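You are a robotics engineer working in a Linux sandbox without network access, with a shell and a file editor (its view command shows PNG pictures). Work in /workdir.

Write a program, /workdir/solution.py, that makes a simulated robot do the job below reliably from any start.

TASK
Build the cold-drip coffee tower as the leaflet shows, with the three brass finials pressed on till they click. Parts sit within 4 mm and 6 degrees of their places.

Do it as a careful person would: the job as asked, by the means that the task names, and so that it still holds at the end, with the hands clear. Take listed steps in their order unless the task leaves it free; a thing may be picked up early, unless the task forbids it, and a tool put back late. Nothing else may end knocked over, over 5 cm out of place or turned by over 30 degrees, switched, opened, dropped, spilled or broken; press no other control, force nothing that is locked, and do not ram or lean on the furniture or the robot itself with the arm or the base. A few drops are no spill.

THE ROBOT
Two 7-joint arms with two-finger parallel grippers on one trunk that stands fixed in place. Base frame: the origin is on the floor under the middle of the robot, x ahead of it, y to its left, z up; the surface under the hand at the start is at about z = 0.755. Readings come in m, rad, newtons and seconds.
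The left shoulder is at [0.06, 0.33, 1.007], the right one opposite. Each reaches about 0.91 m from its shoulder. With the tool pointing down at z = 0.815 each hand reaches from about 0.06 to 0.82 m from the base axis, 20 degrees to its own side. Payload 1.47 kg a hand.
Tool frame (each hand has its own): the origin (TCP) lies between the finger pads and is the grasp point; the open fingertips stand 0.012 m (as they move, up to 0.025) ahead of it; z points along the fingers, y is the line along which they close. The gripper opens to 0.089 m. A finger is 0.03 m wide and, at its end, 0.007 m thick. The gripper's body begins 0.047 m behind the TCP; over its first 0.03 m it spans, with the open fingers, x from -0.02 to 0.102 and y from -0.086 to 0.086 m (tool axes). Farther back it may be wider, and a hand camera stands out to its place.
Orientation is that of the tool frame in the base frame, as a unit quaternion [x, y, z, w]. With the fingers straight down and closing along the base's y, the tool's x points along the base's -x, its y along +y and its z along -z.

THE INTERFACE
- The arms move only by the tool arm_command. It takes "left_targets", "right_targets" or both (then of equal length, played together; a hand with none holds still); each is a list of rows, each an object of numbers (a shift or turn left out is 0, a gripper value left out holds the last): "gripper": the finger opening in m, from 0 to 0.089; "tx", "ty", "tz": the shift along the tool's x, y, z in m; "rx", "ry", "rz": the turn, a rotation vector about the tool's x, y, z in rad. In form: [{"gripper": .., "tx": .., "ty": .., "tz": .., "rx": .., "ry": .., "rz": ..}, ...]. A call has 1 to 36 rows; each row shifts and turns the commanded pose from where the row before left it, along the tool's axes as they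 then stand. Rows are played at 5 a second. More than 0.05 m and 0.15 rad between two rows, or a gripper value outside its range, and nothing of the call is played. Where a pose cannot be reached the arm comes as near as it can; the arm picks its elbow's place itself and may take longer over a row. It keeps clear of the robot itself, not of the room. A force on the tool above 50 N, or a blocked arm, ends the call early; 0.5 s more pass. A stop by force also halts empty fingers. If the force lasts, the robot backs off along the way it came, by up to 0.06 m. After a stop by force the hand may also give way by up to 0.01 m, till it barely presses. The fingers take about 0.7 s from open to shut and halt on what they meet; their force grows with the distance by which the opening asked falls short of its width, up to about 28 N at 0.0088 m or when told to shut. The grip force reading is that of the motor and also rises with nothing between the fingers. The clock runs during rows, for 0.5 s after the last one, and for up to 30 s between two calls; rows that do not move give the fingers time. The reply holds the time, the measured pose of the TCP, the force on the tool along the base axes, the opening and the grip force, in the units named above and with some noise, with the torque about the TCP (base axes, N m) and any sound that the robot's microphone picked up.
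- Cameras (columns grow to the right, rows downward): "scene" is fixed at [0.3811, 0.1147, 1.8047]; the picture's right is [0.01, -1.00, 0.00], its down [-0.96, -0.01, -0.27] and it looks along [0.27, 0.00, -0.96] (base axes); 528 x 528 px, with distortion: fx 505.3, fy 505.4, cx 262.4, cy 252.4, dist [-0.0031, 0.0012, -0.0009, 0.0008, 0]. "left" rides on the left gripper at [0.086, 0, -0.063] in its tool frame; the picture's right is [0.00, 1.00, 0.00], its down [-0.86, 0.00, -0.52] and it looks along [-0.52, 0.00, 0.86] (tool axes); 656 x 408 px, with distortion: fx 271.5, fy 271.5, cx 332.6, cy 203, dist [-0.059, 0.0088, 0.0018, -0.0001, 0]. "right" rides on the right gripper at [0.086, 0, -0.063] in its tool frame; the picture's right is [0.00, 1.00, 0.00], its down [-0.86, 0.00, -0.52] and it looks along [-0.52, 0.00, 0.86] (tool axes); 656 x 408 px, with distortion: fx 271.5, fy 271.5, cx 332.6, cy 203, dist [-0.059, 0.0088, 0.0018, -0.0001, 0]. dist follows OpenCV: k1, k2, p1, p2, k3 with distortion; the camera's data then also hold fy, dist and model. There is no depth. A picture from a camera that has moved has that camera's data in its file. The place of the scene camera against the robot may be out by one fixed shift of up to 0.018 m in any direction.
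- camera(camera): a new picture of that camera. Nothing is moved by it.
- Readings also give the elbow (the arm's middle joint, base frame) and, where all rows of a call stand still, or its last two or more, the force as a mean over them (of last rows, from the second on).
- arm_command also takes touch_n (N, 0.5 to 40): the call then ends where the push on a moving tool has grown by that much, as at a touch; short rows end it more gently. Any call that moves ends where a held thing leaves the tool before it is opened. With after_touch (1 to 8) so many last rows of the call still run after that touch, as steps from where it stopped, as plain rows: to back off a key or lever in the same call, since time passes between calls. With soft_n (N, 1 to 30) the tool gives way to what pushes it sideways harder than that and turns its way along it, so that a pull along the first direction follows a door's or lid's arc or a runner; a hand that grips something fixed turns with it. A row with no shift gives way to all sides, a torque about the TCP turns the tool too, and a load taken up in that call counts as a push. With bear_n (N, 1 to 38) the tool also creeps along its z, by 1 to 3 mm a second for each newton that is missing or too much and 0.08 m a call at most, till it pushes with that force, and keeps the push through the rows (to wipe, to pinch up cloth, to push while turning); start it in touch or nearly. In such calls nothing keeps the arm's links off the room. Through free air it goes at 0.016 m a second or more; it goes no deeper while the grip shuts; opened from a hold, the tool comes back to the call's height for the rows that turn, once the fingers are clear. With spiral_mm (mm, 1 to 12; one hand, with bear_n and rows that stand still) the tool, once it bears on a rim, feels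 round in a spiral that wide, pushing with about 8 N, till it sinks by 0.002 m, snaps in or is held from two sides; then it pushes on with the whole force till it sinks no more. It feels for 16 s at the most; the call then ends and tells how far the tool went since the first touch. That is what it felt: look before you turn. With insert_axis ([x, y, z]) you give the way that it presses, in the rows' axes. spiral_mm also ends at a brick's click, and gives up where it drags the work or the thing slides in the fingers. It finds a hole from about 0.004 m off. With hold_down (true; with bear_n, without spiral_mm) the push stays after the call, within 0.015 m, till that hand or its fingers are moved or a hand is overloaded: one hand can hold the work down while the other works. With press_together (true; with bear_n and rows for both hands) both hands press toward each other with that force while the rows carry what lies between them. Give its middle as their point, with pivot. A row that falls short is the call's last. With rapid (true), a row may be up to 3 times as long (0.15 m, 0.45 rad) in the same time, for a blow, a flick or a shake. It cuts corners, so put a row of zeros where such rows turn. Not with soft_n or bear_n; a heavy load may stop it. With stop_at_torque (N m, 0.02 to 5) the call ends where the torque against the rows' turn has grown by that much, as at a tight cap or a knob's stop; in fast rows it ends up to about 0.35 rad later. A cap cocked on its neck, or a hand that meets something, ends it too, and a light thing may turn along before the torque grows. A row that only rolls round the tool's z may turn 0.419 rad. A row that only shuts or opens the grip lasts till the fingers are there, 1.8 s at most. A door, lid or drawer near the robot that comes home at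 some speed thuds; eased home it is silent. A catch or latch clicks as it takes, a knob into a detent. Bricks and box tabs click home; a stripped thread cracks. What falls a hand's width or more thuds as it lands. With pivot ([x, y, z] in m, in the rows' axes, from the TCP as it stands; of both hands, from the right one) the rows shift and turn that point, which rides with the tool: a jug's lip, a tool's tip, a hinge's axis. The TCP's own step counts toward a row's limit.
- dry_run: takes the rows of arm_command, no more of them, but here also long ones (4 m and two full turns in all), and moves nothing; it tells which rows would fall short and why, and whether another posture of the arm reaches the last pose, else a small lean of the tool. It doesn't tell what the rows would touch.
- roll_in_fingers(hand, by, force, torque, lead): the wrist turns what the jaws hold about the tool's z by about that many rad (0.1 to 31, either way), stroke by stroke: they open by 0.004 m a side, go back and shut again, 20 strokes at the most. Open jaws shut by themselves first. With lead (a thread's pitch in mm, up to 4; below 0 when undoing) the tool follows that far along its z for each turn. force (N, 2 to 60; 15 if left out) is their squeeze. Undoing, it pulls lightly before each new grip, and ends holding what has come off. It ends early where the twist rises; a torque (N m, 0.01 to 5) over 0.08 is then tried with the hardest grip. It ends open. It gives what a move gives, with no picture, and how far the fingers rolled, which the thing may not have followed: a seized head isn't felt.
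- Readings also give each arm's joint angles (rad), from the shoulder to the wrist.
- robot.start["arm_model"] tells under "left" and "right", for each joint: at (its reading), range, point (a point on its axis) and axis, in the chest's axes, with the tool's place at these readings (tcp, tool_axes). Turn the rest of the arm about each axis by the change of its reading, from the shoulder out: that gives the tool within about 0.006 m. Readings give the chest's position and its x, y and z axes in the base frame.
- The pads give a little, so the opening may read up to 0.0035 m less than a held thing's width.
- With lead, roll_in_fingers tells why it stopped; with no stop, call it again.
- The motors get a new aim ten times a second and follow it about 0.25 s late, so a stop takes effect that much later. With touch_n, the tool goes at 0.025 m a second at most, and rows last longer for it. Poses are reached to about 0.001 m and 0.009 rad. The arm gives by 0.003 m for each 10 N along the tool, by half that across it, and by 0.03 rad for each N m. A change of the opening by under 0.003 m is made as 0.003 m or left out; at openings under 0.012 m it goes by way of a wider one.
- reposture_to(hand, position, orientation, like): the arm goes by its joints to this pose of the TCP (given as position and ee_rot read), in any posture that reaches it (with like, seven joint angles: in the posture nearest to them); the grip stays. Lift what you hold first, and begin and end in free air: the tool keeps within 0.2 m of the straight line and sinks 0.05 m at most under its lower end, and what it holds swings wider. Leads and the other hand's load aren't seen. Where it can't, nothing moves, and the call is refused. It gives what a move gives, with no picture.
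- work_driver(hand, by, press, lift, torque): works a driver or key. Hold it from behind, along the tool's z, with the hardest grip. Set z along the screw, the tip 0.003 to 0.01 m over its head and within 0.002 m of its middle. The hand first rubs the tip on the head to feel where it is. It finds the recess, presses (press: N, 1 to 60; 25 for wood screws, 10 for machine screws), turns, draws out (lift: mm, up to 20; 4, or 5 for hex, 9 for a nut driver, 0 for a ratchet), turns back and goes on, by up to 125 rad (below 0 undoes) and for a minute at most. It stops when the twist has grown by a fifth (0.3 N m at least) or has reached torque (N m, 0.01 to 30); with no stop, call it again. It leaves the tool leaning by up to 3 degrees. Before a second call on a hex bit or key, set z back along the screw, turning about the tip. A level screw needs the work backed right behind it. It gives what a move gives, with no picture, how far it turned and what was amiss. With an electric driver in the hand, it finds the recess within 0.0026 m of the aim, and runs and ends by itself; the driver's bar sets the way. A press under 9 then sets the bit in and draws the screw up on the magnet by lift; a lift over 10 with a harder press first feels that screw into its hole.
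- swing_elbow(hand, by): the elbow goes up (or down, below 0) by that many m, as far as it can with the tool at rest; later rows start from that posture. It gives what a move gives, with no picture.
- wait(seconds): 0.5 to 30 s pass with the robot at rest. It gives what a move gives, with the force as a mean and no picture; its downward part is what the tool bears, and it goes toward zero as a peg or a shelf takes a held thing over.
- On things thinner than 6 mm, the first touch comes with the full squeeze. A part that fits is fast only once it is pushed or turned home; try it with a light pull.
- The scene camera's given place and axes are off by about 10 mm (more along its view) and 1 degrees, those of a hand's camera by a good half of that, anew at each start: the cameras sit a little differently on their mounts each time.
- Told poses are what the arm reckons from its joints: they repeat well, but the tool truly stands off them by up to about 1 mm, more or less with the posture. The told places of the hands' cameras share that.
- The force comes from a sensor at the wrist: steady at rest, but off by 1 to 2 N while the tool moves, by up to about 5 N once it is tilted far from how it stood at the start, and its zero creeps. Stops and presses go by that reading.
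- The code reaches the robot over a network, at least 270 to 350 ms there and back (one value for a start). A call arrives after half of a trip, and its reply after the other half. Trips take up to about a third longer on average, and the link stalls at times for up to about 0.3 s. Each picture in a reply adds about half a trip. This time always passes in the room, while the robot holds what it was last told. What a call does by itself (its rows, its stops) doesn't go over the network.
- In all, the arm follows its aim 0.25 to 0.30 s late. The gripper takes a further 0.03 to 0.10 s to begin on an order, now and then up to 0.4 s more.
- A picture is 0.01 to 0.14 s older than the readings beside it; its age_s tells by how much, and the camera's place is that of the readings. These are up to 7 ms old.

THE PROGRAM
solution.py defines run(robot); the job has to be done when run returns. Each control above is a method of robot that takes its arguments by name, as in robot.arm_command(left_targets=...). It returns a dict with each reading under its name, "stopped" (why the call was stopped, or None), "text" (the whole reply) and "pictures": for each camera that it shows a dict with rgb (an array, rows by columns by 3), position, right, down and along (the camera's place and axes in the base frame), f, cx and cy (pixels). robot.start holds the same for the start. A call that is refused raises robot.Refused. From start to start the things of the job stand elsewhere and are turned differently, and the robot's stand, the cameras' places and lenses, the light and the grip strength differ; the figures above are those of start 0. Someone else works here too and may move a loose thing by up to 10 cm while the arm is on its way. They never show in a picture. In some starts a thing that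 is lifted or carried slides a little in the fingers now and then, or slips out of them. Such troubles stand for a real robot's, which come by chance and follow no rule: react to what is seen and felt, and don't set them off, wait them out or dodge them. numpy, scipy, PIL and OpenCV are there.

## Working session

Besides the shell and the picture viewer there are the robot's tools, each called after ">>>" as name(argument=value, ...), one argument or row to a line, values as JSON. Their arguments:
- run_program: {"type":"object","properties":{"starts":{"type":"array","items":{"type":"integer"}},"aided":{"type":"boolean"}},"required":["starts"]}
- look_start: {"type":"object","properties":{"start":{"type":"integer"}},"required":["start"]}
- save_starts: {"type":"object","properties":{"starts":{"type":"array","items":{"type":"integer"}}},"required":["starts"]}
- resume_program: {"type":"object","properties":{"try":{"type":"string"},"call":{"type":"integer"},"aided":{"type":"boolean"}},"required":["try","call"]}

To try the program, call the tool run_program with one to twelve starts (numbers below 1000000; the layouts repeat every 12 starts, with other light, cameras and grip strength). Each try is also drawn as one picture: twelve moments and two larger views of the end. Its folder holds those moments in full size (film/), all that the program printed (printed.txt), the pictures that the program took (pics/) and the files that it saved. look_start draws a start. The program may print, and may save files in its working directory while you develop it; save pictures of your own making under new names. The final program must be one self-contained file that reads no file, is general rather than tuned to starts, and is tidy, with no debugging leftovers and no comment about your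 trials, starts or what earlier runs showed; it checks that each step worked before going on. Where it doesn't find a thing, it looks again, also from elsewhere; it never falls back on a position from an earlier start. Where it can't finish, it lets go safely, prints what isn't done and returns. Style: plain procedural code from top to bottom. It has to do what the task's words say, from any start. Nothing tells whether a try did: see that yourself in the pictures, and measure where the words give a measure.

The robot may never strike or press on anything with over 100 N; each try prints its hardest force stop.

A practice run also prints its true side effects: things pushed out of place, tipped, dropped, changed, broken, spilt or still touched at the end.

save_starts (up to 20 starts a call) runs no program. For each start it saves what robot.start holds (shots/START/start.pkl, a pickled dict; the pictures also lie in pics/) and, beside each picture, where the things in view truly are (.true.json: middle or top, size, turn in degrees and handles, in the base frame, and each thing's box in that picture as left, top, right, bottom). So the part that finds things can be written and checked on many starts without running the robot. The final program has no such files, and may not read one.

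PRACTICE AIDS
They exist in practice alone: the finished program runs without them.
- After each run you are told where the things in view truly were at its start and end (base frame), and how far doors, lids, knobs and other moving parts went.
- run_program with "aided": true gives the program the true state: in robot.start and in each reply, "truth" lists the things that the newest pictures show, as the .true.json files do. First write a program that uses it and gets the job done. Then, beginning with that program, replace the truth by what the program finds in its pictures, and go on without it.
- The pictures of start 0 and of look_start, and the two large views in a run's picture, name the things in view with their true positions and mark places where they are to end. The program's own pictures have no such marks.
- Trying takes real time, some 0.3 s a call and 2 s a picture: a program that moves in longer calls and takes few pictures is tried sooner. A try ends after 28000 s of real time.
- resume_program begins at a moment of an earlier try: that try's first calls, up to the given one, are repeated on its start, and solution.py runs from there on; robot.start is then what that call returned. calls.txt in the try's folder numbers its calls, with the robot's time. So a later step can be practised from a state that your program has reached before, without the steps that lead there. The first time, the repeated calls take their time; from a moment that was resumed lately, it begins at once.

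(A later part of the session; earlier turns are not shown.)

>>> run_program(
  starts=[3600,3601,3602,3603,3604,3605,3606,3607,3608,3609,3610,3611],
)

```text
start 3600: the program ran to its end; ended at 742 s after 280 calls; force stops 0; side effects: none; picture: runs/020_start3600/film.png
truly, at the start (base frame, m): tower base middle [0.677, 0.092, 0.775], turned -93.0 degrees; dark post middle [0.684, 0.523, 0.822], turned -88.0 degrees; pale post middle [0.734, 0.472, 0.818], turned -88.0 degrees; dark post middle [0.687, 0.418, 0.822], turned -88.0 degrees; pale post middle [0.737, 0.374, 0.818], turned -88.0 degrees; dark post middle [0.689, 0.328, 0.822], turned -88.0 degrees; pale post middle [0.739, 0.284, 0.818], turned -88.0 degrees; tower bracket middle [0.584, 0.466, 0.765], turned -88.0 degrees; tower bracket middle [0.611, 0.349, 0.765], turned -28.0 degrees; amber carafe middle [0.713, -0.115, 0.801], turned -92.0 degrees; coffee chamber middle [0.71, -0.205, 0.794], turned -92.0 degrees; ceramic filter middle [0.578, -0.116, 0.793], turned -92.0 degrees; drip nozzle middle [0.779, -0.202, 0.775], turned -89.0 degrees; water reservoir middle [0.708, -0.295, 0.803], turned -92.0 degrees; reservoir lid middle [0.573, -0.296, 0.773], turned -92.0 degrees; brass finial middle [0.634, -0.158, 0.773], turned -92.0 degrees
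truly, at the end (base frame, m): tower base middle [0.677, 0.092, 0.775], turned -93.0 degrees; dark post middle [0.648, 0.15, 0.841], turned -145.0 degrees; pale post middle [0.648, 0.15, 0.947], turned -115.0 degrees; dark post middle [0.642, 0.039, 0.841], turned -105.0 degrees; pale post middle [0.641, 0.038, 0.947], turned -115.0 degrees; dark post middle [0.741, 0.088, 0.841], turned -138.0 degrees; pale post middle [0.741, 0.089, 0.947], turned -129.0 degrees; tower bracket middle [0.693, 0.091, 0.986], turned -94.0 degrees; tower bracket middle [0.67, 0.107, 0.884], turned 26.0 degrees; amber carafe middle [0.677, 0.092, 0.82], turned -48.0 degrees; coffee chamber middle [0.677, 0.092, 0.911], turned -37.0 degrees; ceramic filter middle [0.676, 0.092, 0.926], turned -47.0 degrees; drip nozzle middle [0.677, 0.092, 0.989], turned -35.0 degrees; water reservoir middle [0.677, 0.092, 1.039], turned -107.0 degrees; reservoir lid middle [0.677, 0.093, 1.088], turned 3.0 degrees; brass finial middle [0.741, 0.089, 1.004], turned -140.0 degrees
The tower is built and its three finials have clicked.

start 3601: the program ran to its end; ended at 743 s after 281 calls; force stops 0; side effects: none; picture: runs/020_start3601/film.png
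truly, at the start (base frame, m): tower base middle [0.677, -0.034, 0.775], turned -97.0 degrees; dark post middle [0.679, 0.369, 0.822], turned -87.0 degrees; pale post middle [0.731, 0.319, 0.818], turned -87.0 degrees; dark post middle [0.685, 0.264, 0.822], turned -87.0 degrees; pale post middle [0.736, 0.222, 0.818], turned -87.0 degrees; dark post middle [0.69, 0.174, 0.822], turned -87.0 degrees; pale post middle [0.742, 0.132, 0.818], turned -87.0 degrees; tower bracket middle [0.58, 0.309, 0.765], turned -87.0 degrees; tower bracket middle [0.611, 0.192, 0.765], turned -27.0 degrees; amber carafe middle [0.71, -0.25, 0.801], turned -90.0 degrees; coffee chamber middle [0.71, -0.34, 0.794], turned -90.0 degrees; ceramic filter middle [0.575, -0.255, 0.793], turned -90.0 degrees; drip nozzle middle [0.657, -0.498, 0.775], turned -119.0 degrees; water reservoir middle [0.71, -0.43, 0.803], turned -90.0 degrees; reservoir lid middle [0.575, -0.435, 0.773], turned -90.0 degrees; brass finial middle [0.632, -0.295, 0.773], turned -90.0 degrees
truly, at the end (base frame, m): tower base middle [0.677, -0.034, 0.775], turned -97.0 degrees; dark post middle [0.651, 0.025, 0.841], turned -124.0 degrees; pale post middle [0.652, 0.025, 0.947], turned -133.0 degrees; dark post middle [0.639, -0.086, 0.841], turned -133.0 degrees; pale post middle [0.639, -0.086, 0.947], turned -153.0 degrees; dark post middle [0.741, -0.042, 0.841], turned -135.0 degrees; pale post middle [0.741, -0.042, 0.947], turned -156.0 degrees; tower bracket middle [0.693, -0.036, 0.986], turned -97.0 degrees; tower bracket middle [0.671, -0.02, 0.884], turned 23.0 degrees; amber carafe middle [0.677, -0.034, 0.82], turned -34.0 degrees; coffee chamber middle [0.677, -0.034, 0.911], turned -24.0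 degrees; ceramic filter middle [0.677, -0.034, 0.926], turned -94.0 degrees; drip nozzle middle [0.678, -0.035, 0.989], turned -133.0 degrees; water reservoir middle [0.678, -0.035, 1.039], turned -104.0 degrees; reservoir lid middle [0.677, -0.034, 1.088], turned 5.0 degrees; brass finial middle [0.741, -0.042, 1.004], turned -137.0 degrees
The tower is built and its three finials have clicked.

start 3602: the program ran to its end; ended at 731 s after 269 calls; force stops 0; side effects: none; picture: runs/020_start3602/film.png
truly, at the start (base frame, m): tower base middle [0.606, 0.007, 0.775], turned -91.0 degrees; dark post middle [0.641, 0.439, 0.822], turned -93.0 degrees; pale post middle [0.687, 0.384, 0.818], turned -93.0 degrees; dark post middle [0.635, 0.334, 0.822], turned -93.0 degrees; pale post middle [0.681, 0.287, 0.818], turned -93.0 degrees; dark post middle [0.629, 0.244, 0.822], turned -93.0 degrees; pale post middle [0.676, 0.197, 0.818], turned -93.0 degrees; tower bracket middle [0.536, 0.391, 0.765], turned -93.0 degrees; tower bracket middle [0.553, 0.272, 0.765], turned -33.0 degrees; amber carafe middle [0.66, -0.2, 0.801], turned -90.0 degrees; coffee chamber middle [0.66, -0.29, 0.794], turned -90.0 degrees; ceramic filter middle [0.525, -0.205, 0.793], turned -90.0 degrees; drip nozzle middle [0.432, -0.247, 0.775], turned 96.0 degrees; water reservoir middle [0.66, -0.38, 0.803], turned -90.0 degrees; reservoir lid middle [0.525, -0.385, 0.773], turned -90.0 degrees; brass finial middle [0.582, -0.245, 0.773], turned -90.0 degrees
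truly, at the end (base frame, m): tower base middle [0.606, 0.007, 0.775], turned -91.0 degrees; dark post middle [0.575, 0.063, 0.841], turned -150.0 degrees; pale post middle [0.576, 0.064, 0.947], turned -121.0 degrees; dark post middle [0.573, -0.048, 0.841], turned -180.0 degrees; pale post middle [0.573, -0.048, 0.947], turned -130.0 degrees; dark post middle [0.671, 0.006, 0.841], turned -131.0 degrees; pale post middle [0.671, 0.006, 0.947], turned -61.0 degrees; tower bracket middle [0.623, 0.007, 0.986], turned -91.0 degrees; tower bracket middle [0.599, 0.021, 0.884], turned 29.0 degrees; amber carafe middle [0.606, 0.007, 0.82], turned -108.0 degrees; coffee chamber middle [0.607, 0.006, 0.911], turned -18.0 degrees; ceramic filter middle [0.606, 0.007, 0.926], turned 12.0 degrees; drip nozzle middle [0.606, 0.007, 0.989], turned -173.0 degrees; water reservoir middle [0.607, 0.007, 1.039], turned -13.0 degrees; reservoir lid middle [0.607, 0.007, 1.088], turned 11.0 degrees; brass finial middle [0.671, 0.006, 1.004], turned -135.0 degrees
The tower is built and its three finials have clicked.

start 3603: the program ran to its end; ended at 727 s after 278 calls; force stops 0; side effects: none; picture: runs/020_start3603/film.png
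truly, at the start (base frame, m): tower base middle [0.611, -0.031, 0.775], turned -86.0 degrees; dark post middle [0.642, 0.373, 0.822], turned -96.0 degrees; pale post middle [0.685, 0.315, 0.818], turned -96.0 degrees; dark post middle [0.631, 0.268, 0.822], turned -96.0 degrees; pale post middle [0.675, 0.218, 0.818], turned -96.0 degrees; dark post middle [0.621, 0.179, 0.822], turned -96.0 degrees; pale post middle [0.665, 0.129, 0.818], turned -96.0 degrees; tower bracket middle [0.535, 0.33, 0.765], turned -96.0 degrees; tower bracket middle [0.546, 0.21, 0.765], turned -36.0 degrees; amber carafe middle [0.66, -0.25, 0.801], turned -90.0 degrees; coffee chamber middle [0.66, -0.34, 0.794], turned -90.0 degrees; ceramic filter middle [0.525, -0.255, 0.793], turned -90.0 degrees; drip nozzle middle [0.48, -0.302, 0.778], turned -70.0 degrees; water reservoir middle [0.66, -0.43, 0.803], turned -90.0 degrees; reservoir lid middle [0.525, -0.435, 0.773], turned -90.0 degrees; brass finial middle [0.582, -0.295, 0.773], turned -90.0 degrees
truly, at the end (base frame, m): tower base middle [0.611, -0.031, 0.775], turned -86.0 degrees; dark post middle [0.575, 0.023, 0.841], turned -117.0 degrees; pale post middle [0.575, 0.023, 0.947], turned -127.0 degrees; dark post middle [0.583, -0.088, 0.841], turned 175.0 degrees; pale post middle [0.583, -0.088, 0.947], turned -85.0 degrees; dark post middle [0.675, -0.026, 0.841], turned -146.0 degrees; pale post middle [0.675, -0.026, 0.947], turned -173.0 degrees; tower bracket middle [0.628, -0.029, 0.986], turned -86.0 degrees; tower bracket middle [0.602, -0.017, 0.884], turned 34.0 degrees; amber carafe middle [0.612, -0.03, 0.82], turned -111.0 degrees; coffee chamber middle [0.611, -0.031, 0.911], turned -22.0 degrees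; ceramic filter middle [0.611, -0.03, 0.926], turned -42.0 degrees; drip nozzle middle [0.611, -0.031, 0.989], turned -77.0 degrees; water reservoir middle [0.611, -0.031, 1.039], turned -102.0 degrees; reservoir lid middle [0.612, -0.03, 1.088], turned -111.0 degrees; brass finial middle [0.675, -0.026, 1.004], turned -134.0 degrees
The tower is built and its three finials have clicked.

start 3604: the program ran to its end; ended at 808 s after 306 calls; force stops 0; side effects: none; picture: runs/020_start3604/film.png
truly, at the start (base frame, m): tower base middle [0.625, 0.049, 0.775], turned -86.0 degrees; dark post middle [0.646, 0.464, 0.822], turned -93.0 degrees; pale post middle [0.692, 0.41, 0.818], turned -93.0 degrees; dark post middle [0.641, 0.36, 0.822], turned -93.0 degrees; pale post middle [0.688, 0.312, 0.818], turned -93.0 degrees; dark post middle [0.637, 0.27, 0.822], turned -93.0 degrees; pale post middle [0.683, 0.222, 0.818], turned -93.0 degrees; tower bracket middle [0.542, 0.415, 0.765], turned -93.0 degrees; tower bracket middle [0.56, 0.296, 0.765], turned -33.0 degrees; amber carafe middle [0.66, -0.15, 0.801], turned -90.0 degrees; coffee chamber middle [0.66, -0.24, 0.794], turned -90.0 degrees; ceramic filter middle [0.525, -0.155, 0.793], turned -90.0 degrees; drip nozzle middle [0.752, -0.282, 0.775], turned -50.0 degrees; water reservoir middle [0.66, -0.33, 0.803], turned -90.0 degrees; reservoir lid middle [0.525, -0.335, 0.773], turned -90.0 degrees; brass finial middle [0.582, -0.195, 0.773], turned -90.0 degrees
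truly, at the end (base frame, m): tower base middle [0.625, 0.049, 0.775], turned -86.0 degrees; dark post middle [0.588, 0.102, 0.841], turned -136.0 degrees; pale post middle [0.588, 0.103, 0.947], turned -126.0 degrees; dark post middle [0.596, -0.009, 0.841], turned 166.0 degrees; pale post middle [0.596, -0.009, 0.947], turned -125.0 degrees; dark post middle [0.689, 0.054, 0.841], turned -126.0 degrees; pale post middle [0.689, 0.054, 0.947], turned -149.0 degrees; tower bracket middle [0.641, 0.05, 0.986], turned -86.0 degrees; tower bracket middle [0.615, 0.063, 0.884], turned 34.0 degrees; amber carafe middle [0.624, 0.049, 0.82], turned -106.0 degrees; coffee chamber middle [0.624, 0.049, 0.911], turned -16.0 degrees; ceramic filter middle [0.626, 0.049, 0.926], turned -56.0 degrees; drip nozzle middle [0.625, 0.05, 0.989], turned -56.0 degrees; water reservoir middle [0.625, 0.05, 1.039], turned -106.0 degrees; reservoir lid middle [0.625, 0.05, 1.088], turned 4.0 degrees; brass finial middle [0.689, 0.054, 1.004], turned -142.0 degrees
The tower is built and its three finials have clicked.

start 3605: the program ran to its end; ended at 719 s after 276 calls; force stops 0; side effects: none; picture: runs/020_start3605/film.png
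truly, at the start (base frame, m): tower base middle [0.605, -0.023, 0.775], turned -95.0 degrees; dark post middle [0.641, 0.414, 0.822], turned -94.0 degrees; pale post middle [0.686, 0.359, 0.818], turned -94.0 degrees; dark post middle [0.634, 0.309, 0.822], turned -94.0 degrees; pale post middle [0.68, 0.261, 0.818], turned -94.0 degrees; dark post middle [0.628, 0.219, 0.822], turned -94.0 degrees; pale post middle [0.674, 0.171, 0.818], turned -94.0 degrees; tower bracket middle [0.536, 0.366, 0.765], turned -94.0 degrees; tower bracket middle [0.552, 0.247, 0.765], turned -34.0 degrees; amber carafe middle [0.66, -0.2, 0.801], turned -90.0 degrees; coffee chamber middle [0.66, -0.29, 0.794], turned -90.0 degrees; ceramic filter middle [0.525, -0.205, 0.793], turned -90.0 degrees; drip nozzle middle [0.433, -0.358, 0.775], turned 149.0 degrees; water reservoir middle [0.66, -0.38, 0.803], turned -90.0 degrees; reservoir lid middle [0.525, -0.385, 0.773], turned -90.0 degrees; brass finial middle [0.582, -0.245, 0.773], turned -90.0 degrees
truly, at the end (base frame, m): tower base middle [0.605, -0.023, 0.775], turned -95.0 degrees; dark post middle [0.577, 0.035, 0.841], turned -153.0 degrees; pale post middle [0.578, 0.036, 0.947], turned -124.0 degrees; dark post middle [0.568, -0.076, 0.841], turned -83.0 degrees; pale post middle [0.568, -0.076, 0.947], turned -123.0 degrees; dark post middle [0.669, -0.028, 0.841], turned -155.0 degrees; pale post middle [0.669, -0.028, 0.947], turned -155.0 degrees; tower bracket middle [0.621, -0.024, 0.986], turned -95.0 degrees; tower bracket middle [0.598, -0.008, 0.884], turned 25.0 degrees; amber carafe middle [0.605, -0.023, 0.82], turned -120.0 degrees; coffee chamber middle [0.605, -0.022, 0.911], turned -21.0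 degrees; ceramic filter middle [0.605, -0.021, 0.926], turned -91.0 degrees; drip nozzle middle [0.604, -0.023, 0.989], turned 118.0 degrees; water reservoir middle [0.605, -0.023, 1.039], turned -11.0 degrees; reservoir lid middle [0.605, -0.023, 1.088], turned 9.0 degrees; brass finial middle [0.669, -0.028, 1.004], turned -145.0 degrees
The tower is built and its three finials have clicked.

start 3606: the program ran to its end; ended at 854 s after 317 calls; force stops 0; side effects: none; picture: runs/020_start3606/film.png
truly, at the start (base frame, m): tower base middle [0.65, 0.102, 0.775], turned -100.0 degrees; dark post middle [0.673, 0.523, 0.822], turned -85.0 degrees; pale post middle [0.727, 0.475, 0.818], turned -85.0 degrees; dark post middle [0.683, 0.418, 0.822], turned -85.0 degrees; pale post middle [0.736, 0.378, 0.818], turned -85.0 degrees; dark post middle [0.691, 0.328, 0.822], turned -85.0 degrees; pale post middle [0.744, 0.288, 0.818], turned -85.0 degrees; tower bracket middle [0.577, 0.46, 0.765], turned -85.0 degrees; tower bracket middle [0.611, 0.344, 0.765], turned -25.0 degrees; amber carafe middle [0.717, -0.119, 0.801], turned -94.0 degrees; coffee chamber middle [0.711, -0.208, 0.794], turned -94.0 degrees; ceramic filter middle [0.582, -0.113, 0.793], turned -94.0 degrees; drip nozzle middle [0.534, -0.368, 0.775], turned -80.0 degrees; water reservoir middle [0.704, -0.298, 0.803], turned -94.0 degrees; reservoir lid middle [0.569, -0.293, 0.773], turned -94.0 degrees; brass finial middle [0.636, -0.158, 0.773], turned -94.0 degrees
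truly, at the end (base frame, m): tower base middle [0.65, 0.102, 0.775], turned -100.0 degrees; dark post middle [0.628, 0.162, 0.841], turned -151.0 degrees; pale post middle [0.628, 0.163, 0.947], turned -110.0 degrees; dark post middle [0.608, 0.053, 0.841], turned -111.0 degrees; pale post middle [0.608, 0.053, 0.947], turned -111.0 degrees; dark post middle [0.713, 0.09, 0.841], turned -135.0 degrees; pale post middle [0.713, 0.09, 0.947], turned -135.0 degrees; tower bracket middle [0.666, 0.099, 0.986], turned -101.0 degrees; tower bracket middle [0.644, 0.117, 0.884], turned 19.0 degrees; amber carafe middle [0.649, 0.102, 0.82], turned -41.0 degrees; coffee chamber middle [0.65, 0.102, 0.911], turned -18.0 degrees; ceramic filter middle [0.651, 0.102, 0.926], turned 2.0 degrees; drip nozzle middle [0.65, 0.102, 0.989], turned 17.0 degrees; water reservoir middle [0.65, 0.102, 1.039], turned -108.0 degrees; reservoir lid middle [0.65, 0.102, 1.088], turned 12.0 degrees; brass finial middle [0.713, 0.09, 1.004], turned -133.0 degrees
The tower is built and its three finials have clicked.

start 3607: the program ran to its end; ended at 726 s after 276 calls; force stops 0; side effects: none; picture: runs/020_start3607/film.png
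truly, at the start (base frame, m): tower base middle [0.589, -0.027, 0.775], turned -82.0 degrees; dark post middle [0.634, 0.373, 0.822], turned -90.0 degrees; pale post middle [0.684, 0.321, 0.818], turned -90.0 degrees; dark post middle [0.635, 0.268, 0.822], turned -90.0 degrees; pale post middle [0.685, 0.223, 0.818], turned -90.0 degrees; dark post middle [0.636, 0.178, 0.822], turned -90.0 degrees; pale post middle [0.685, 0.133, 0.818], turned -90.0 degrees; tower bracket middle [0.533, 0.318, 0.765], turned -90.0 degrees; tower bracket middle [0.558, 0.2, 0.765], turned -30.0 degrees; amber carafe middle [0.67, -0.254, 0.801], turned -91.0 degrees; coffee chamber middle [0.669, -0.344, 0.794], turned -91.0 degrees; ceramic filter middle [0.535, -0.257, 0.793], turned -91.0 degrees; drip nozzle middle [0.417, -0.395, 0.775], turned -124.0 degrees; water reservoir middle [0.667, -0.434, 0.803], turned -91.0 degrees; reservoir lid middle [0.532, -0.437, 0.773], turned -91.0 degrees; brass finial middle [0.591, -0.298, 0.773], turned -91.0 degrees
truly, at the end (base frame, m): tower base middle [0.589, -0.027, 0.775], turned -82.0 degrees; dark post middle [0.549, 0.023, 0.841], turned -122.0 degrees; pale post middle [0.549, 0.023, 0.947], turned -116.0 degrees; dark post middle [0.565, -0.087, 0.841], turned -179.0 degrees; pale post middle [0.565, -0.087, 0.947], turned -119.0 degrees; dark post middle [0.652, -0.018, 0.841], turned -100.0 degrees; pale post middle [0.653, -0.018, 0.947], turned -130.0 degrees; tower bracket middle [0.583, -0.043, 0.986], turned 159.0 degrees; tower bracket middle [0.579, -0.014, 0.884], turned 39.0 degrees; amber carafe middle [0.589, -0.028, 0.82], turned -111.0 degrees; coffee chamber middle [0.589, -0.027, 0.911], turned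 -21.0 degrees; ceramic filter middle [0.589, -0.028, 0.926], turned 19.0 degrees; drip nozzle middle [0.59, -0.027, 0.989], turned -155.0 degrees; water reservoir middle [0.59, -0.027, 1.039], turned -38.0 degrees; reservoir lid middle [0.59, -0.028, 1.088], turned -104.0 degrees; brass finial middle [0.653, -0.018, 1.004], turned -134.0 degrees
The tower is built and its three finials have clicked.

start 3608: the program ran to its end; ended at 827 s after 295 calls; force stops 0; side effects: none; picture: runs/020_start3608/film.png
truly, at the start (base frame, m): tower base middle [0.576, 0.093, 0.775], turned -90.0 degrees; dark post middle [0.645, 0.515, 0.822], turned -97.0 degrees; pale post middle [0.686, 0.457, 0.818], turned -97.0 degrees; dark post middle [0.631, 0.411, 0.822], turned -97.0 degrees; pale post middle [0.674, 0.36, 0.818], turned -97.0 degrees; dark post middle [0.619, 0.321, 0.822], turned -97.0 degrees; pale post middle [0.662, 0.27, 0.818], turned -97.0 degrees; tower bracket middle [0.537, 0.474, 0.765], turned -97.0 degrees; tower bracket middle [0.545, 0.354, 0.765], turned -37.0 degrees; amber carafe middle [0.66, -0.1, 0.801], turned -90.0 degrees; coffee chamber middle [0.66, -0.19, 0.794], turned -90.0 degrees; ceramic filter middle [0.525, -0.105, 0.793], turned -90.0 degrees; drip nozzle middle [0.451, -0.282, 0.775], turned 38.0 degrees; water reservoir middle [0.66, -0.28, 0.803], turned -90.0 degrees; reservoir lid middle [0.525, -0.285, 0.773], turned -90.0 degrees; brass finial middle [0.582, -0.145, 0.773], turned -90.0 degrees
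truly, at the end (base frame, m): tower base middle [0.577, 0.093, 0.775], turned -90.0 degrees; dark post middle [0.545, 0.149, 0.841], turned -138.0 degrees; pale post middle [0.545, 0.149, 0.947], turned -127.0 degrees; dark post middle [0.544, 0.038, 0.841], turned -168.0 degrees; pale post middle [0.544, 0.037, 0.947], turned -131.0 degrees; dark post middle [0.641, 0.093, 0.841], turned -120.0 degrees; pale post middle [0.641, 0.093, 0.947], turned -110.0 degrees; tower bracket middle [0.593, 0.093, 0.986], turned -90.0 degrees; tower bracket middle [0.568, 0.079, 0.884], turned 150.0 degrees; amber carafe middle [0.576, 0.093, 0.82], turned -100.0 degrees; coffee chamber middle [0.576, 0.093, 0.911], turned -7.0 degrees; ceramic filter middle [0.577, 0.093, 0.926], turned -170.0 degrees; drip nozzle middle [0.577, 0.093, 0.989], turned 7.0 degrees; water reservoir middle [0.578, 0.093, 1.039], turned -5.0 degrees; reservoir lid middle [0.578, 0.093, 1.088], turned -1.0 degrees; brass finial middle [0.641, 0.093, 1.004], turned -25.0 degrees
The tower is built and its three finials have clicked.

start 3609: the program ran to its end; ended at 880 s after 315 calls; force stops 0; side effects: none; picture: runs/020_start3609/film.png
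truly, at the start (base frame, m): tower base middle [0.611, 0.088, 0.775], turned -88.0 degrees; dark post middle [0.638, 0.515, 0.822], turned -90.0 degrees; pale post middle [0.687, 0.463, 0.818], turned -90.0 degrees; dark post middle [0.638, 0.41, 0.822], turned -90.0 degrees; pale post middle [0.687, 0.365, 0.818], turned -90.0 degrees; dark post middle [0.638, 0.32, 0.822], turned -90.0 degrees; pale post middle [0.687, 0.275, 0.818], turned -90.0 degrees; tower bracket middle [0.536, 0.461, 0.765], turned -90.0 degrees; tower bracket middle [0.56, 0.343, 0.765], turned -30.0 degrees; amber carafe middle [0.66, -0.1, 0.801], turned -90.0 degrees; coffee chamber middle [0.66, -0.19, 0.794], turned -90.0 degrees; ceramic filter middle [0.525, -0.105, 0.793], turned -90.0 degrees; drip nozzle middle [0.433, -0.262, 0.775], turned 18.0 degrees; water reservoir middle [0.66, -0.28, 0.803], turned -90.0 degrees; reservoir lid middle [0.525, -0.285, 0.773], turned -90.0 degrees; brass finial middle [0.582, -0.145, 0.773], turned -90.0 degrees
truly, at the end (base frame, m): tower base middle [0.611, 0.088, 0.775], turned -88.0 degrees; dark post middle [0.577, 0.143, 0.841], turned -150.0 degrees; pale post middle [0.576, 0.143, 0.947], turned -120.0 degrees; dark post middle [0.581, 0.031, 0.841], turned -170.0 degrees; pale post middle [0.581, 0.032, 0.947], turned -120.0 degrees; dark post middle [0.675, 0.091, 0.841], turned -91.0 degrees; pale post middle [0.675, 0.091, 0.947], turned -112.0 degrees; tower bracket middle [0.627, 0.089, 0.986], turned -87.0 degrees; tower bracket middle [0.604, 0.075, 0.884], turned 152.0 degrees; amber carafe middle [0.611, 0.088, 0.82], turned -102.0 degrees; coffee chamber middle [0.611, 0.09, 0.911], turned -13.0 degrees; ceramic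 filter middle [0.611, 0.09, 0.926], turned -103.0 degrees; drip nozzle middle [0.611, 0.089, 0.989], turned 106.0 degrees; water reservoir middle [0.611, 0.088, 1.039], turned -3.0 degrees; reservoir lid middle [0.611, 0.089, 1.088], turned -92.0 degrees; brass finial middle [0.675, 0.091, 1.004], turned -142.0 degrees
The tower is built and its three finials have clicked.

start 3610: the program ran to its end; ended at 971 s after 346 calls; force stops 0; side effects: none; picture: runs/020_start3610/film.png
truly, at the start (base frame, m): tower base middle [0.667, 0.132, 0.775], turned -87.0 degrees; dark post middle [0.679, 0.571, 0.822], turned -88.0 degrees; pale post middle [0.731, 0.521, 0.818], turned -88.0 degrees; dark post middle [0.684, 0.466, 0.822], turned -88.0 degrees; pale post middle [0.735, 0.423, 0.818], turned -88.0 degrees; dark post middle [0.688, 0.376, 0.822], turned -88.0 degrees; pale post middle [0.738, 0.333, 0.818], turned -88.0 degrees; tower bracket middle [0.58, 0.513, 0.765], turned -88.0 degrees; tower bracket middle [0.609, 0.396, 0.765], turned -28.0 degrees; amber carafe middle [0.719, -0.063, 0.801], turned -91.0 degrees; coffee chamber middle [0.717, -0.153, 0.794], turned -91.0 degrees; ceramic filter middle [0.584, -0.066, 0.793], turned -91.0 degrees; drip nozzle middle [0.499, -0.127, 0.775], turned -155.0 degrees; water reservoir middle [0.716, -0.243, 0.803], turned -91.0 degrees; reservoir lid middle [0.58, -0.246, 0.773], turned -91.0 degrees; brass finial middle [0.64, -0.107, 0.773], turned -91.0 degrees
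truly, at the end (base frame, m): tower base middle [0.667, 0.132, 0.775], turned -87.0 degrees; dark post middle [0.633, 0.187, 0.841], turned -141.0 degrees; pale post middle [0.633, 0.187, 0.947], turned -122.0 degrees; dark post middle [0.638, 0.076, 0.841], turned -106.0 degrees; pale post middle [0.638, 0.075, 0.947], turned -122.0 degrees; dark post middle [0.732, 0.135, 0.841], turned -74.0 degrees; pale post middle [0.732, 0.135, 0.947], turned -145.0 degrees; tower bracket middle [0.684, 0.133, 0.986], turned -87.0 degrees; tower bracket middle [0.66, 0.118, 0.884], turned 153.0 degrees; amber carafe middle [0.668, 0.133, 0.82], turned -34.0 degrees; coffee chamber middle [0.667, 0.133, 0.911], turned -137.0 degrees; ceramic filter middle [0.668, 0.133, 0.926], turned -124.0 degrees; drip nozzle middle [0.667, 0.132, 0.989], turned 168.0 degrees; water reservoir middle [0.668, 0.132, 1.039], turned -14.0 degrees; reservoir lid middle [0.668, 0.133, 1.088], turned -4.0 degrees; brass finial middle [0.732, 0.135, 1.004], turned -137.0 degrees
The tower is built and its three finials have clicked.

start 3611: the program ran to its end; ended at 771 s after 284 calls; force stops 0; side effects: none; picture: runs/020_start3611/film.png
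truly, at the start (base frame, m): tower base middle [0.603, 0.109, 0.775], turned -93.0 degrees; dark post middle [0.623, 0.519, 0.822], turned -86.0 degrees; pale post middle [0.676, 0.471, 0.818], turned -86.0 degrees; dark post middle [0.631, 0.414, 0.822], turned -86.0 degrees; pale post middle [0.683, 0.373, 0.818], turned -86.0 degrees; dark post middle [0.638, 0.324, 0.822], turned -86.0 degrees; pale post middle [0.69, 0.283, 0.818], turned -86.0 degrees; tower bracket middle [0.526, 0.457, 0.765], turned -86.0 degrees; tower bracket middle [0.559, 0.341, 0.765], turned -26.0 degrees; amber carafe middle [0.66, -0.1, 0.801], turned -90.0 degrees; coffee chamber middle [0.66, -0.19, 0.794], turned -90.0 degrees; ceramic filter middle [0.525, -0.105, 0.793], turned -90.0 degrees; drip nozzle middle [0.638, -0.351, 0.775], turned 52.0 degrees; water reservoir middle [0.66, -0.28, 0.803], turned -90.0 degrees; reservoir lid middle [0.525, -0.285, 0.773], turned -90.0 degrees; brass finial middle [0.582, -0.145, 0.773], turned -90.0 degrees
truly, at the end (base frame, m): tower base middle [0.603, 0.109, 0.775], turned -93.0 degrees; dark post middle [0.574, 0.166, 0.841], turned -143.0 degrees; pale post middle [0.574, 0.166, 0.947], turned -114.0 degrees; dark post middle [0.567, 0.055, 0.841], turned -84.0 degrees; pale post middle [0.568, 0.055, 0.947], turned -114.0 degrees; dark post middle [0.667, 0.105, 0.841], turned -105.0 degrees; pale post middle [0.667, 0.105, 0.947], turned -105.0 degrees; tower bracket middle [0.619, 0.108, 0.986], turned -93.0 degrees; tower bracket middle [0.595, 0.123, 0.884], turned 27.0 degrees; amber carafe middle [0.603, 0.109, 0.82], turned -101.0 degrees; coffee chamber middle [0.603, 0.108, 0.911], turned -11.0 degrees;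 ceramic filter middle [0.603, 0.108, 0.926], turned -104.0 degrees; drip nozzle middle [0.603, 0.108, 0.989], turned 33.0 degrees; water reservoir middle [0.603, 0.109, 1.039], turned -1.0 degrees; reservoir lid middle [0.603, 0.109, 1.088], turned -1.0 degrees; brass finial middle [0.667, 0.105, 1.004], turned -124.0 degrees
The tower is built and its three finials have clicked.
```

```bash
cd /workdir && md5sum solution.py runs/020_start3600/solution.py && cat dev/z1.py && cd dev && python z1.py $(ls ../runs | grep ^020) 2>&1 | cut -c1-200; cd .. && python - <<'EOF'
from PIL import Image, ImageDraw
import glob
W=Image.new('RGB',(4*400,3*330))
for k,r in enumerate(sorted(glob.glob('runs/020_*'))):
    f=sorted(glob.glob(r+'/pics/*.png'))[-1]
    im=Image.open(f).convert('RGB').crop((110,40,556,408)).resize((400,330),Image.BICUBIC)
    ImageDraw.Draw(im).text((4,4),r[-4:],fill=(0,255,0)); W.paste(im,(400*(k%4),330*(k//4)))
W.save('/tmp/s.png')
EOF
```

```text
0a0a9ca8d266747e2363f696015f0e21  solution.py
0a0a9ca8d266747e2363f696015f0e21  runs/020_start3600/solution.py
"where a clean run left the plain order of looks"
import sys,glob,json,numpy as np
for run in sys.argv[1:]:
    F=sorted(f for f in glob.glob('/workdir/runs/%s/pics/*.json'%run) if 'scene' not in f and '/000_' not in f)
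    P=[json.load(open(f)) for f in F]; X=np.array([p['position'] for p in P]); names=[f.split('/')[-1][:-5] for f in F]
    down=[i for i in range(12,len(X)-1) if np.hypot(*(X[i+1]-X[i])[:2])<.012 and .055<X[i,2]-X[i+1,2]<.085 and names[i][4:]==names[i+1][4:]]
    out=[]
    for a,b in zip([8]+down,down+[len(X)]):
        out.append('%d'%(b-a) if b-a==4 else '[%d: %s..%s]'%(b-a,names[a],names[b-1]))
    print(run[9:],' '.join(out))
3600 4 4 4 4 4 4 4 4 4 4 4 4 [5: 206_right..219_right] [5: 231_right..245_left] [5: 258_right..271_right] 4 4 4
3601 4 4 4 4 4 4 4 4 4 4 4 4 [5: 212_right..225_right] [5: 235_right..248_right] [5: 261_right..273_right] 4 4 4
3602 4 4 4 4 4 4 4 4 4 4 4 4 [5: 203_right..216_right] [5: 227_right..241_right] [5: 250_right..263_right] 4 4 4
3603 4 4 4 4 4 4 4 4 4 4 4 4 [5: 204_right..217_right] [5: 229_right..242_right] [5: 254_right..266_right] 4 4 4
3604 4 4 4 4 4 4 4 4 4 4 [8: 176_left..203_left] 4 [5: 220_right..235_right] [5: 237_right..250_right] [5: 261_right..274_right] [5: 286_right..300_right] 4 4 4
3605 4 4 4 4 4 4 4 4 4 4 4 4 [5: 209_right..222_right] [5: 232_right..245_right] [5: 257_right..269_right] 4 4 4
3606 [20: 029_right..085_right] 4 4 4 4 4 4 4 4 4 4 4 [5: 243_right..256_right] [5: 267_right..284_left] [5: 295_right..309_right] 4 4 4
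3607 4 4 4 4 4 4 4 4 4 4 4 4 [5: 203_right..216_right] [8: 227_right..247_left] [5: 258_right..270_right] 4 4 4
3608 4 4 4 4 4 4 4 4 4 4 4 4 [5: 204_right..216_right] [5: 219_right..233_right] [5: 244_right..256_right] [8: 268_right..290_left] 4 4 4
3609 4 4 4 4 4 4 4 4 4 4 4 4 [5: 208_right..221_right] [5: 239_right..252_right] [5: 262_right..275_right] 4 4 [5: 311_right..323_right] [5: 326_right..340_right] 4
3610 4 4 4 4 4 4 [8: 119_right..144_left] 4 4 4 4 [5: 208_left..223_left] 4 4 [5: 253_right..268_left] [5: 280_right..296_left] [5: 307_right..320_right] [6: 333_left..353_right] 4 4 4
3611 4 4 4 4 4 4 4 4 4 4 4 4 [5: 203_right..216_right] [5: 229_right..245_left] [8: 255_right..275_left] 4 4 4
```

View /tmp/s.png

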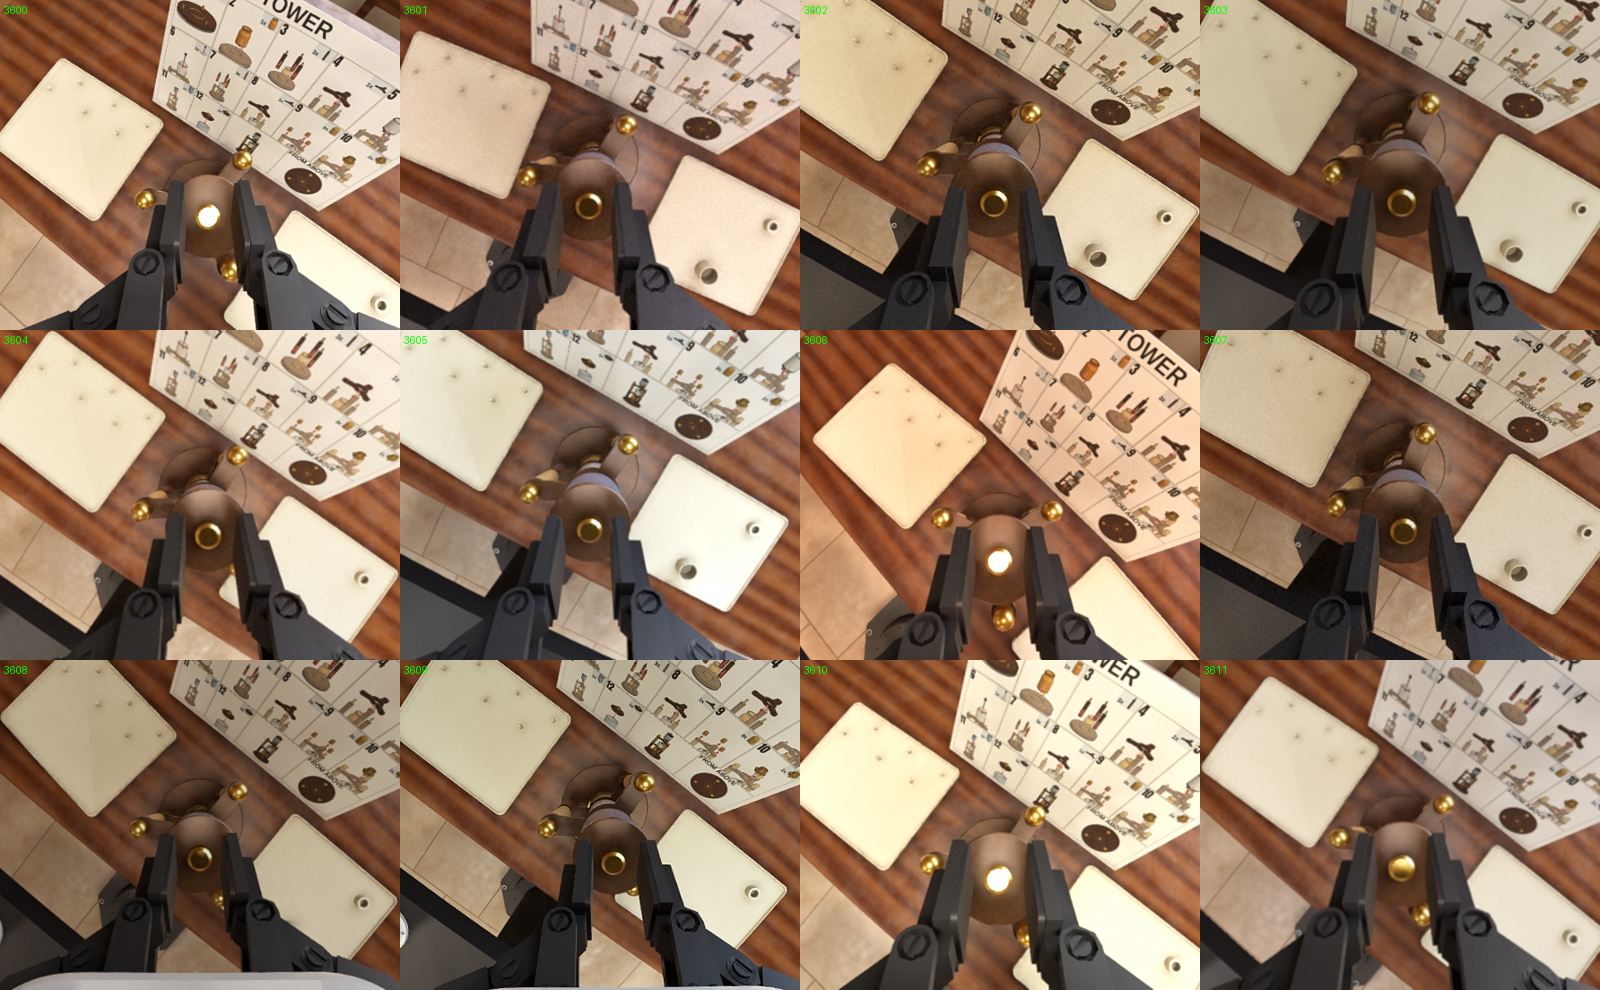

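```bash
cd /workdir && python - <<'EOF'
from PIL import Image, ImageDraw
import glob
def files(s,a,b): return [f for f in sorted(glob.glob('runs/020_start%d/pics/*.png'%s)) if a<=int(f.split('/')[-1][:3])<=b]
W=Image.new('RGB',(5*320,4*250))
rows=[(3604,222,237),(3608,222,236),(3609,313,345),(3610,210,226)]
for r,(s,a,b) in enumerate(rows):
    F=files(s,a,b); print(s,[f.split('/')[-1][:-4] for f in F])
    if len(F)>5: F=[F[i] for i in (1,2,4,6,8)] if len(F)>8 else F[:5]
    for k,f in enumerate(F):
        im=Image.open(f).convert('RGB').crop((66,0,590,408)).resize((320,250),Image.BICUBIC)
        ImageDraw.Draw(im).text((4,4),'%d %s'%(s,f.split('/')[-1][:-4]),fill=(0,255,0)); W.paste(im,(320*k,250*r))
W.save('/tmp/s.png')
W=Image.new('RGB',(5*300,250))
for k,s in enumerate((3601,3602,3603,3605,3607)):
    f=sorted(glob.glob('runs/020_start%d/pics/*.png'%s))[-9]
    im=Image.open(f).convert('RGB').crop((88,0,578,408)).resize((300,250),Image.BICUBIC)
    ImageDraw.Draw(im).text((4,4),'%d %s'%(s,f.split('/')[-1][:-4]),fill=(0,255,0)); W.paste(im,(300*k,0))
W.save('/tmp/s2.png')
EOF
```

```text
3604 ['222_right', '230_right', '233_right', '235_right', '237_right']
3608 ['226_right', '230_right', '233_right']
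3609 ['314_right', '319_right', '321_right', '323_right', '326_right', '328_right', '336_right', '338_right', '340_right', '345_right']
3610 ['210_left', '219_left', '221_left', '223_left', '226_left']
```

View /tmp/s.png

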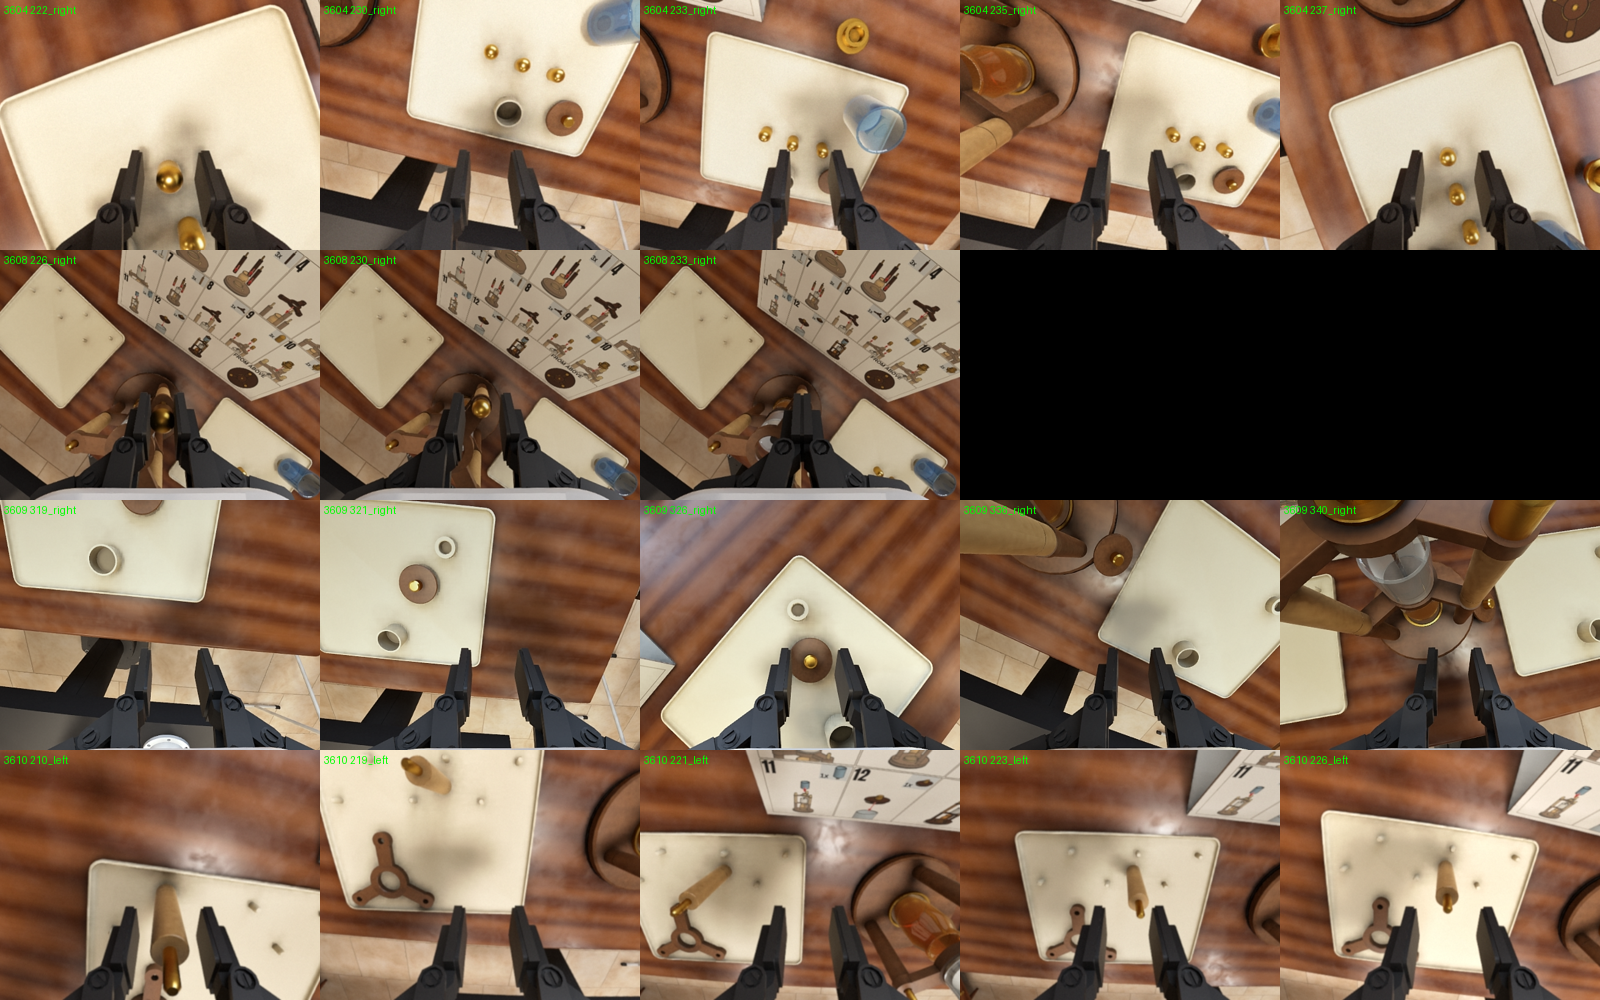

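View /tmp/s2.png

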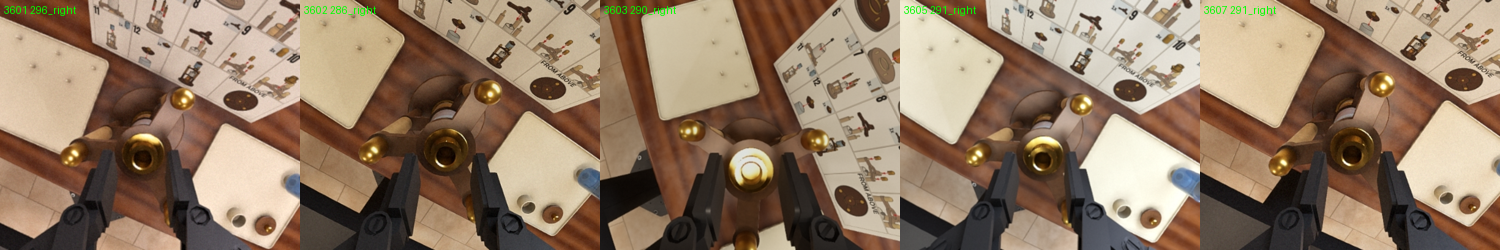

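```bash
cd /workdir && md5sum solution.py /tmp/solution_v6.py && wc -l solution.py && python -m py_compile solution.py && echo compiled && grep -nE "open\(|imread|pickle|np\.load|truth|imwrite|\.save\(" solution.py; grep -nE "^(import|from) " solution.py; ls -d */ | head -40
```

```text
0a0a9ca8d266747e2363f696015f0e21  solution.py
0a0a9ca8d266747e2363f696015f0e21  /tmp/solution_v6.py
1547 solution.py
compiled
2:import itertools
3:import math
5:import cv2
6:import numpy as np
7:from scipy.spatial import cKDTree
8:from scipy.spatial.transform import Rotation
__pycache__/
dev/
pics/
runs/
shots/
src/
src_v1/
src_v2/
src_v3/
src_v4/
src_v5/
src_v6/
start0/
v/
```

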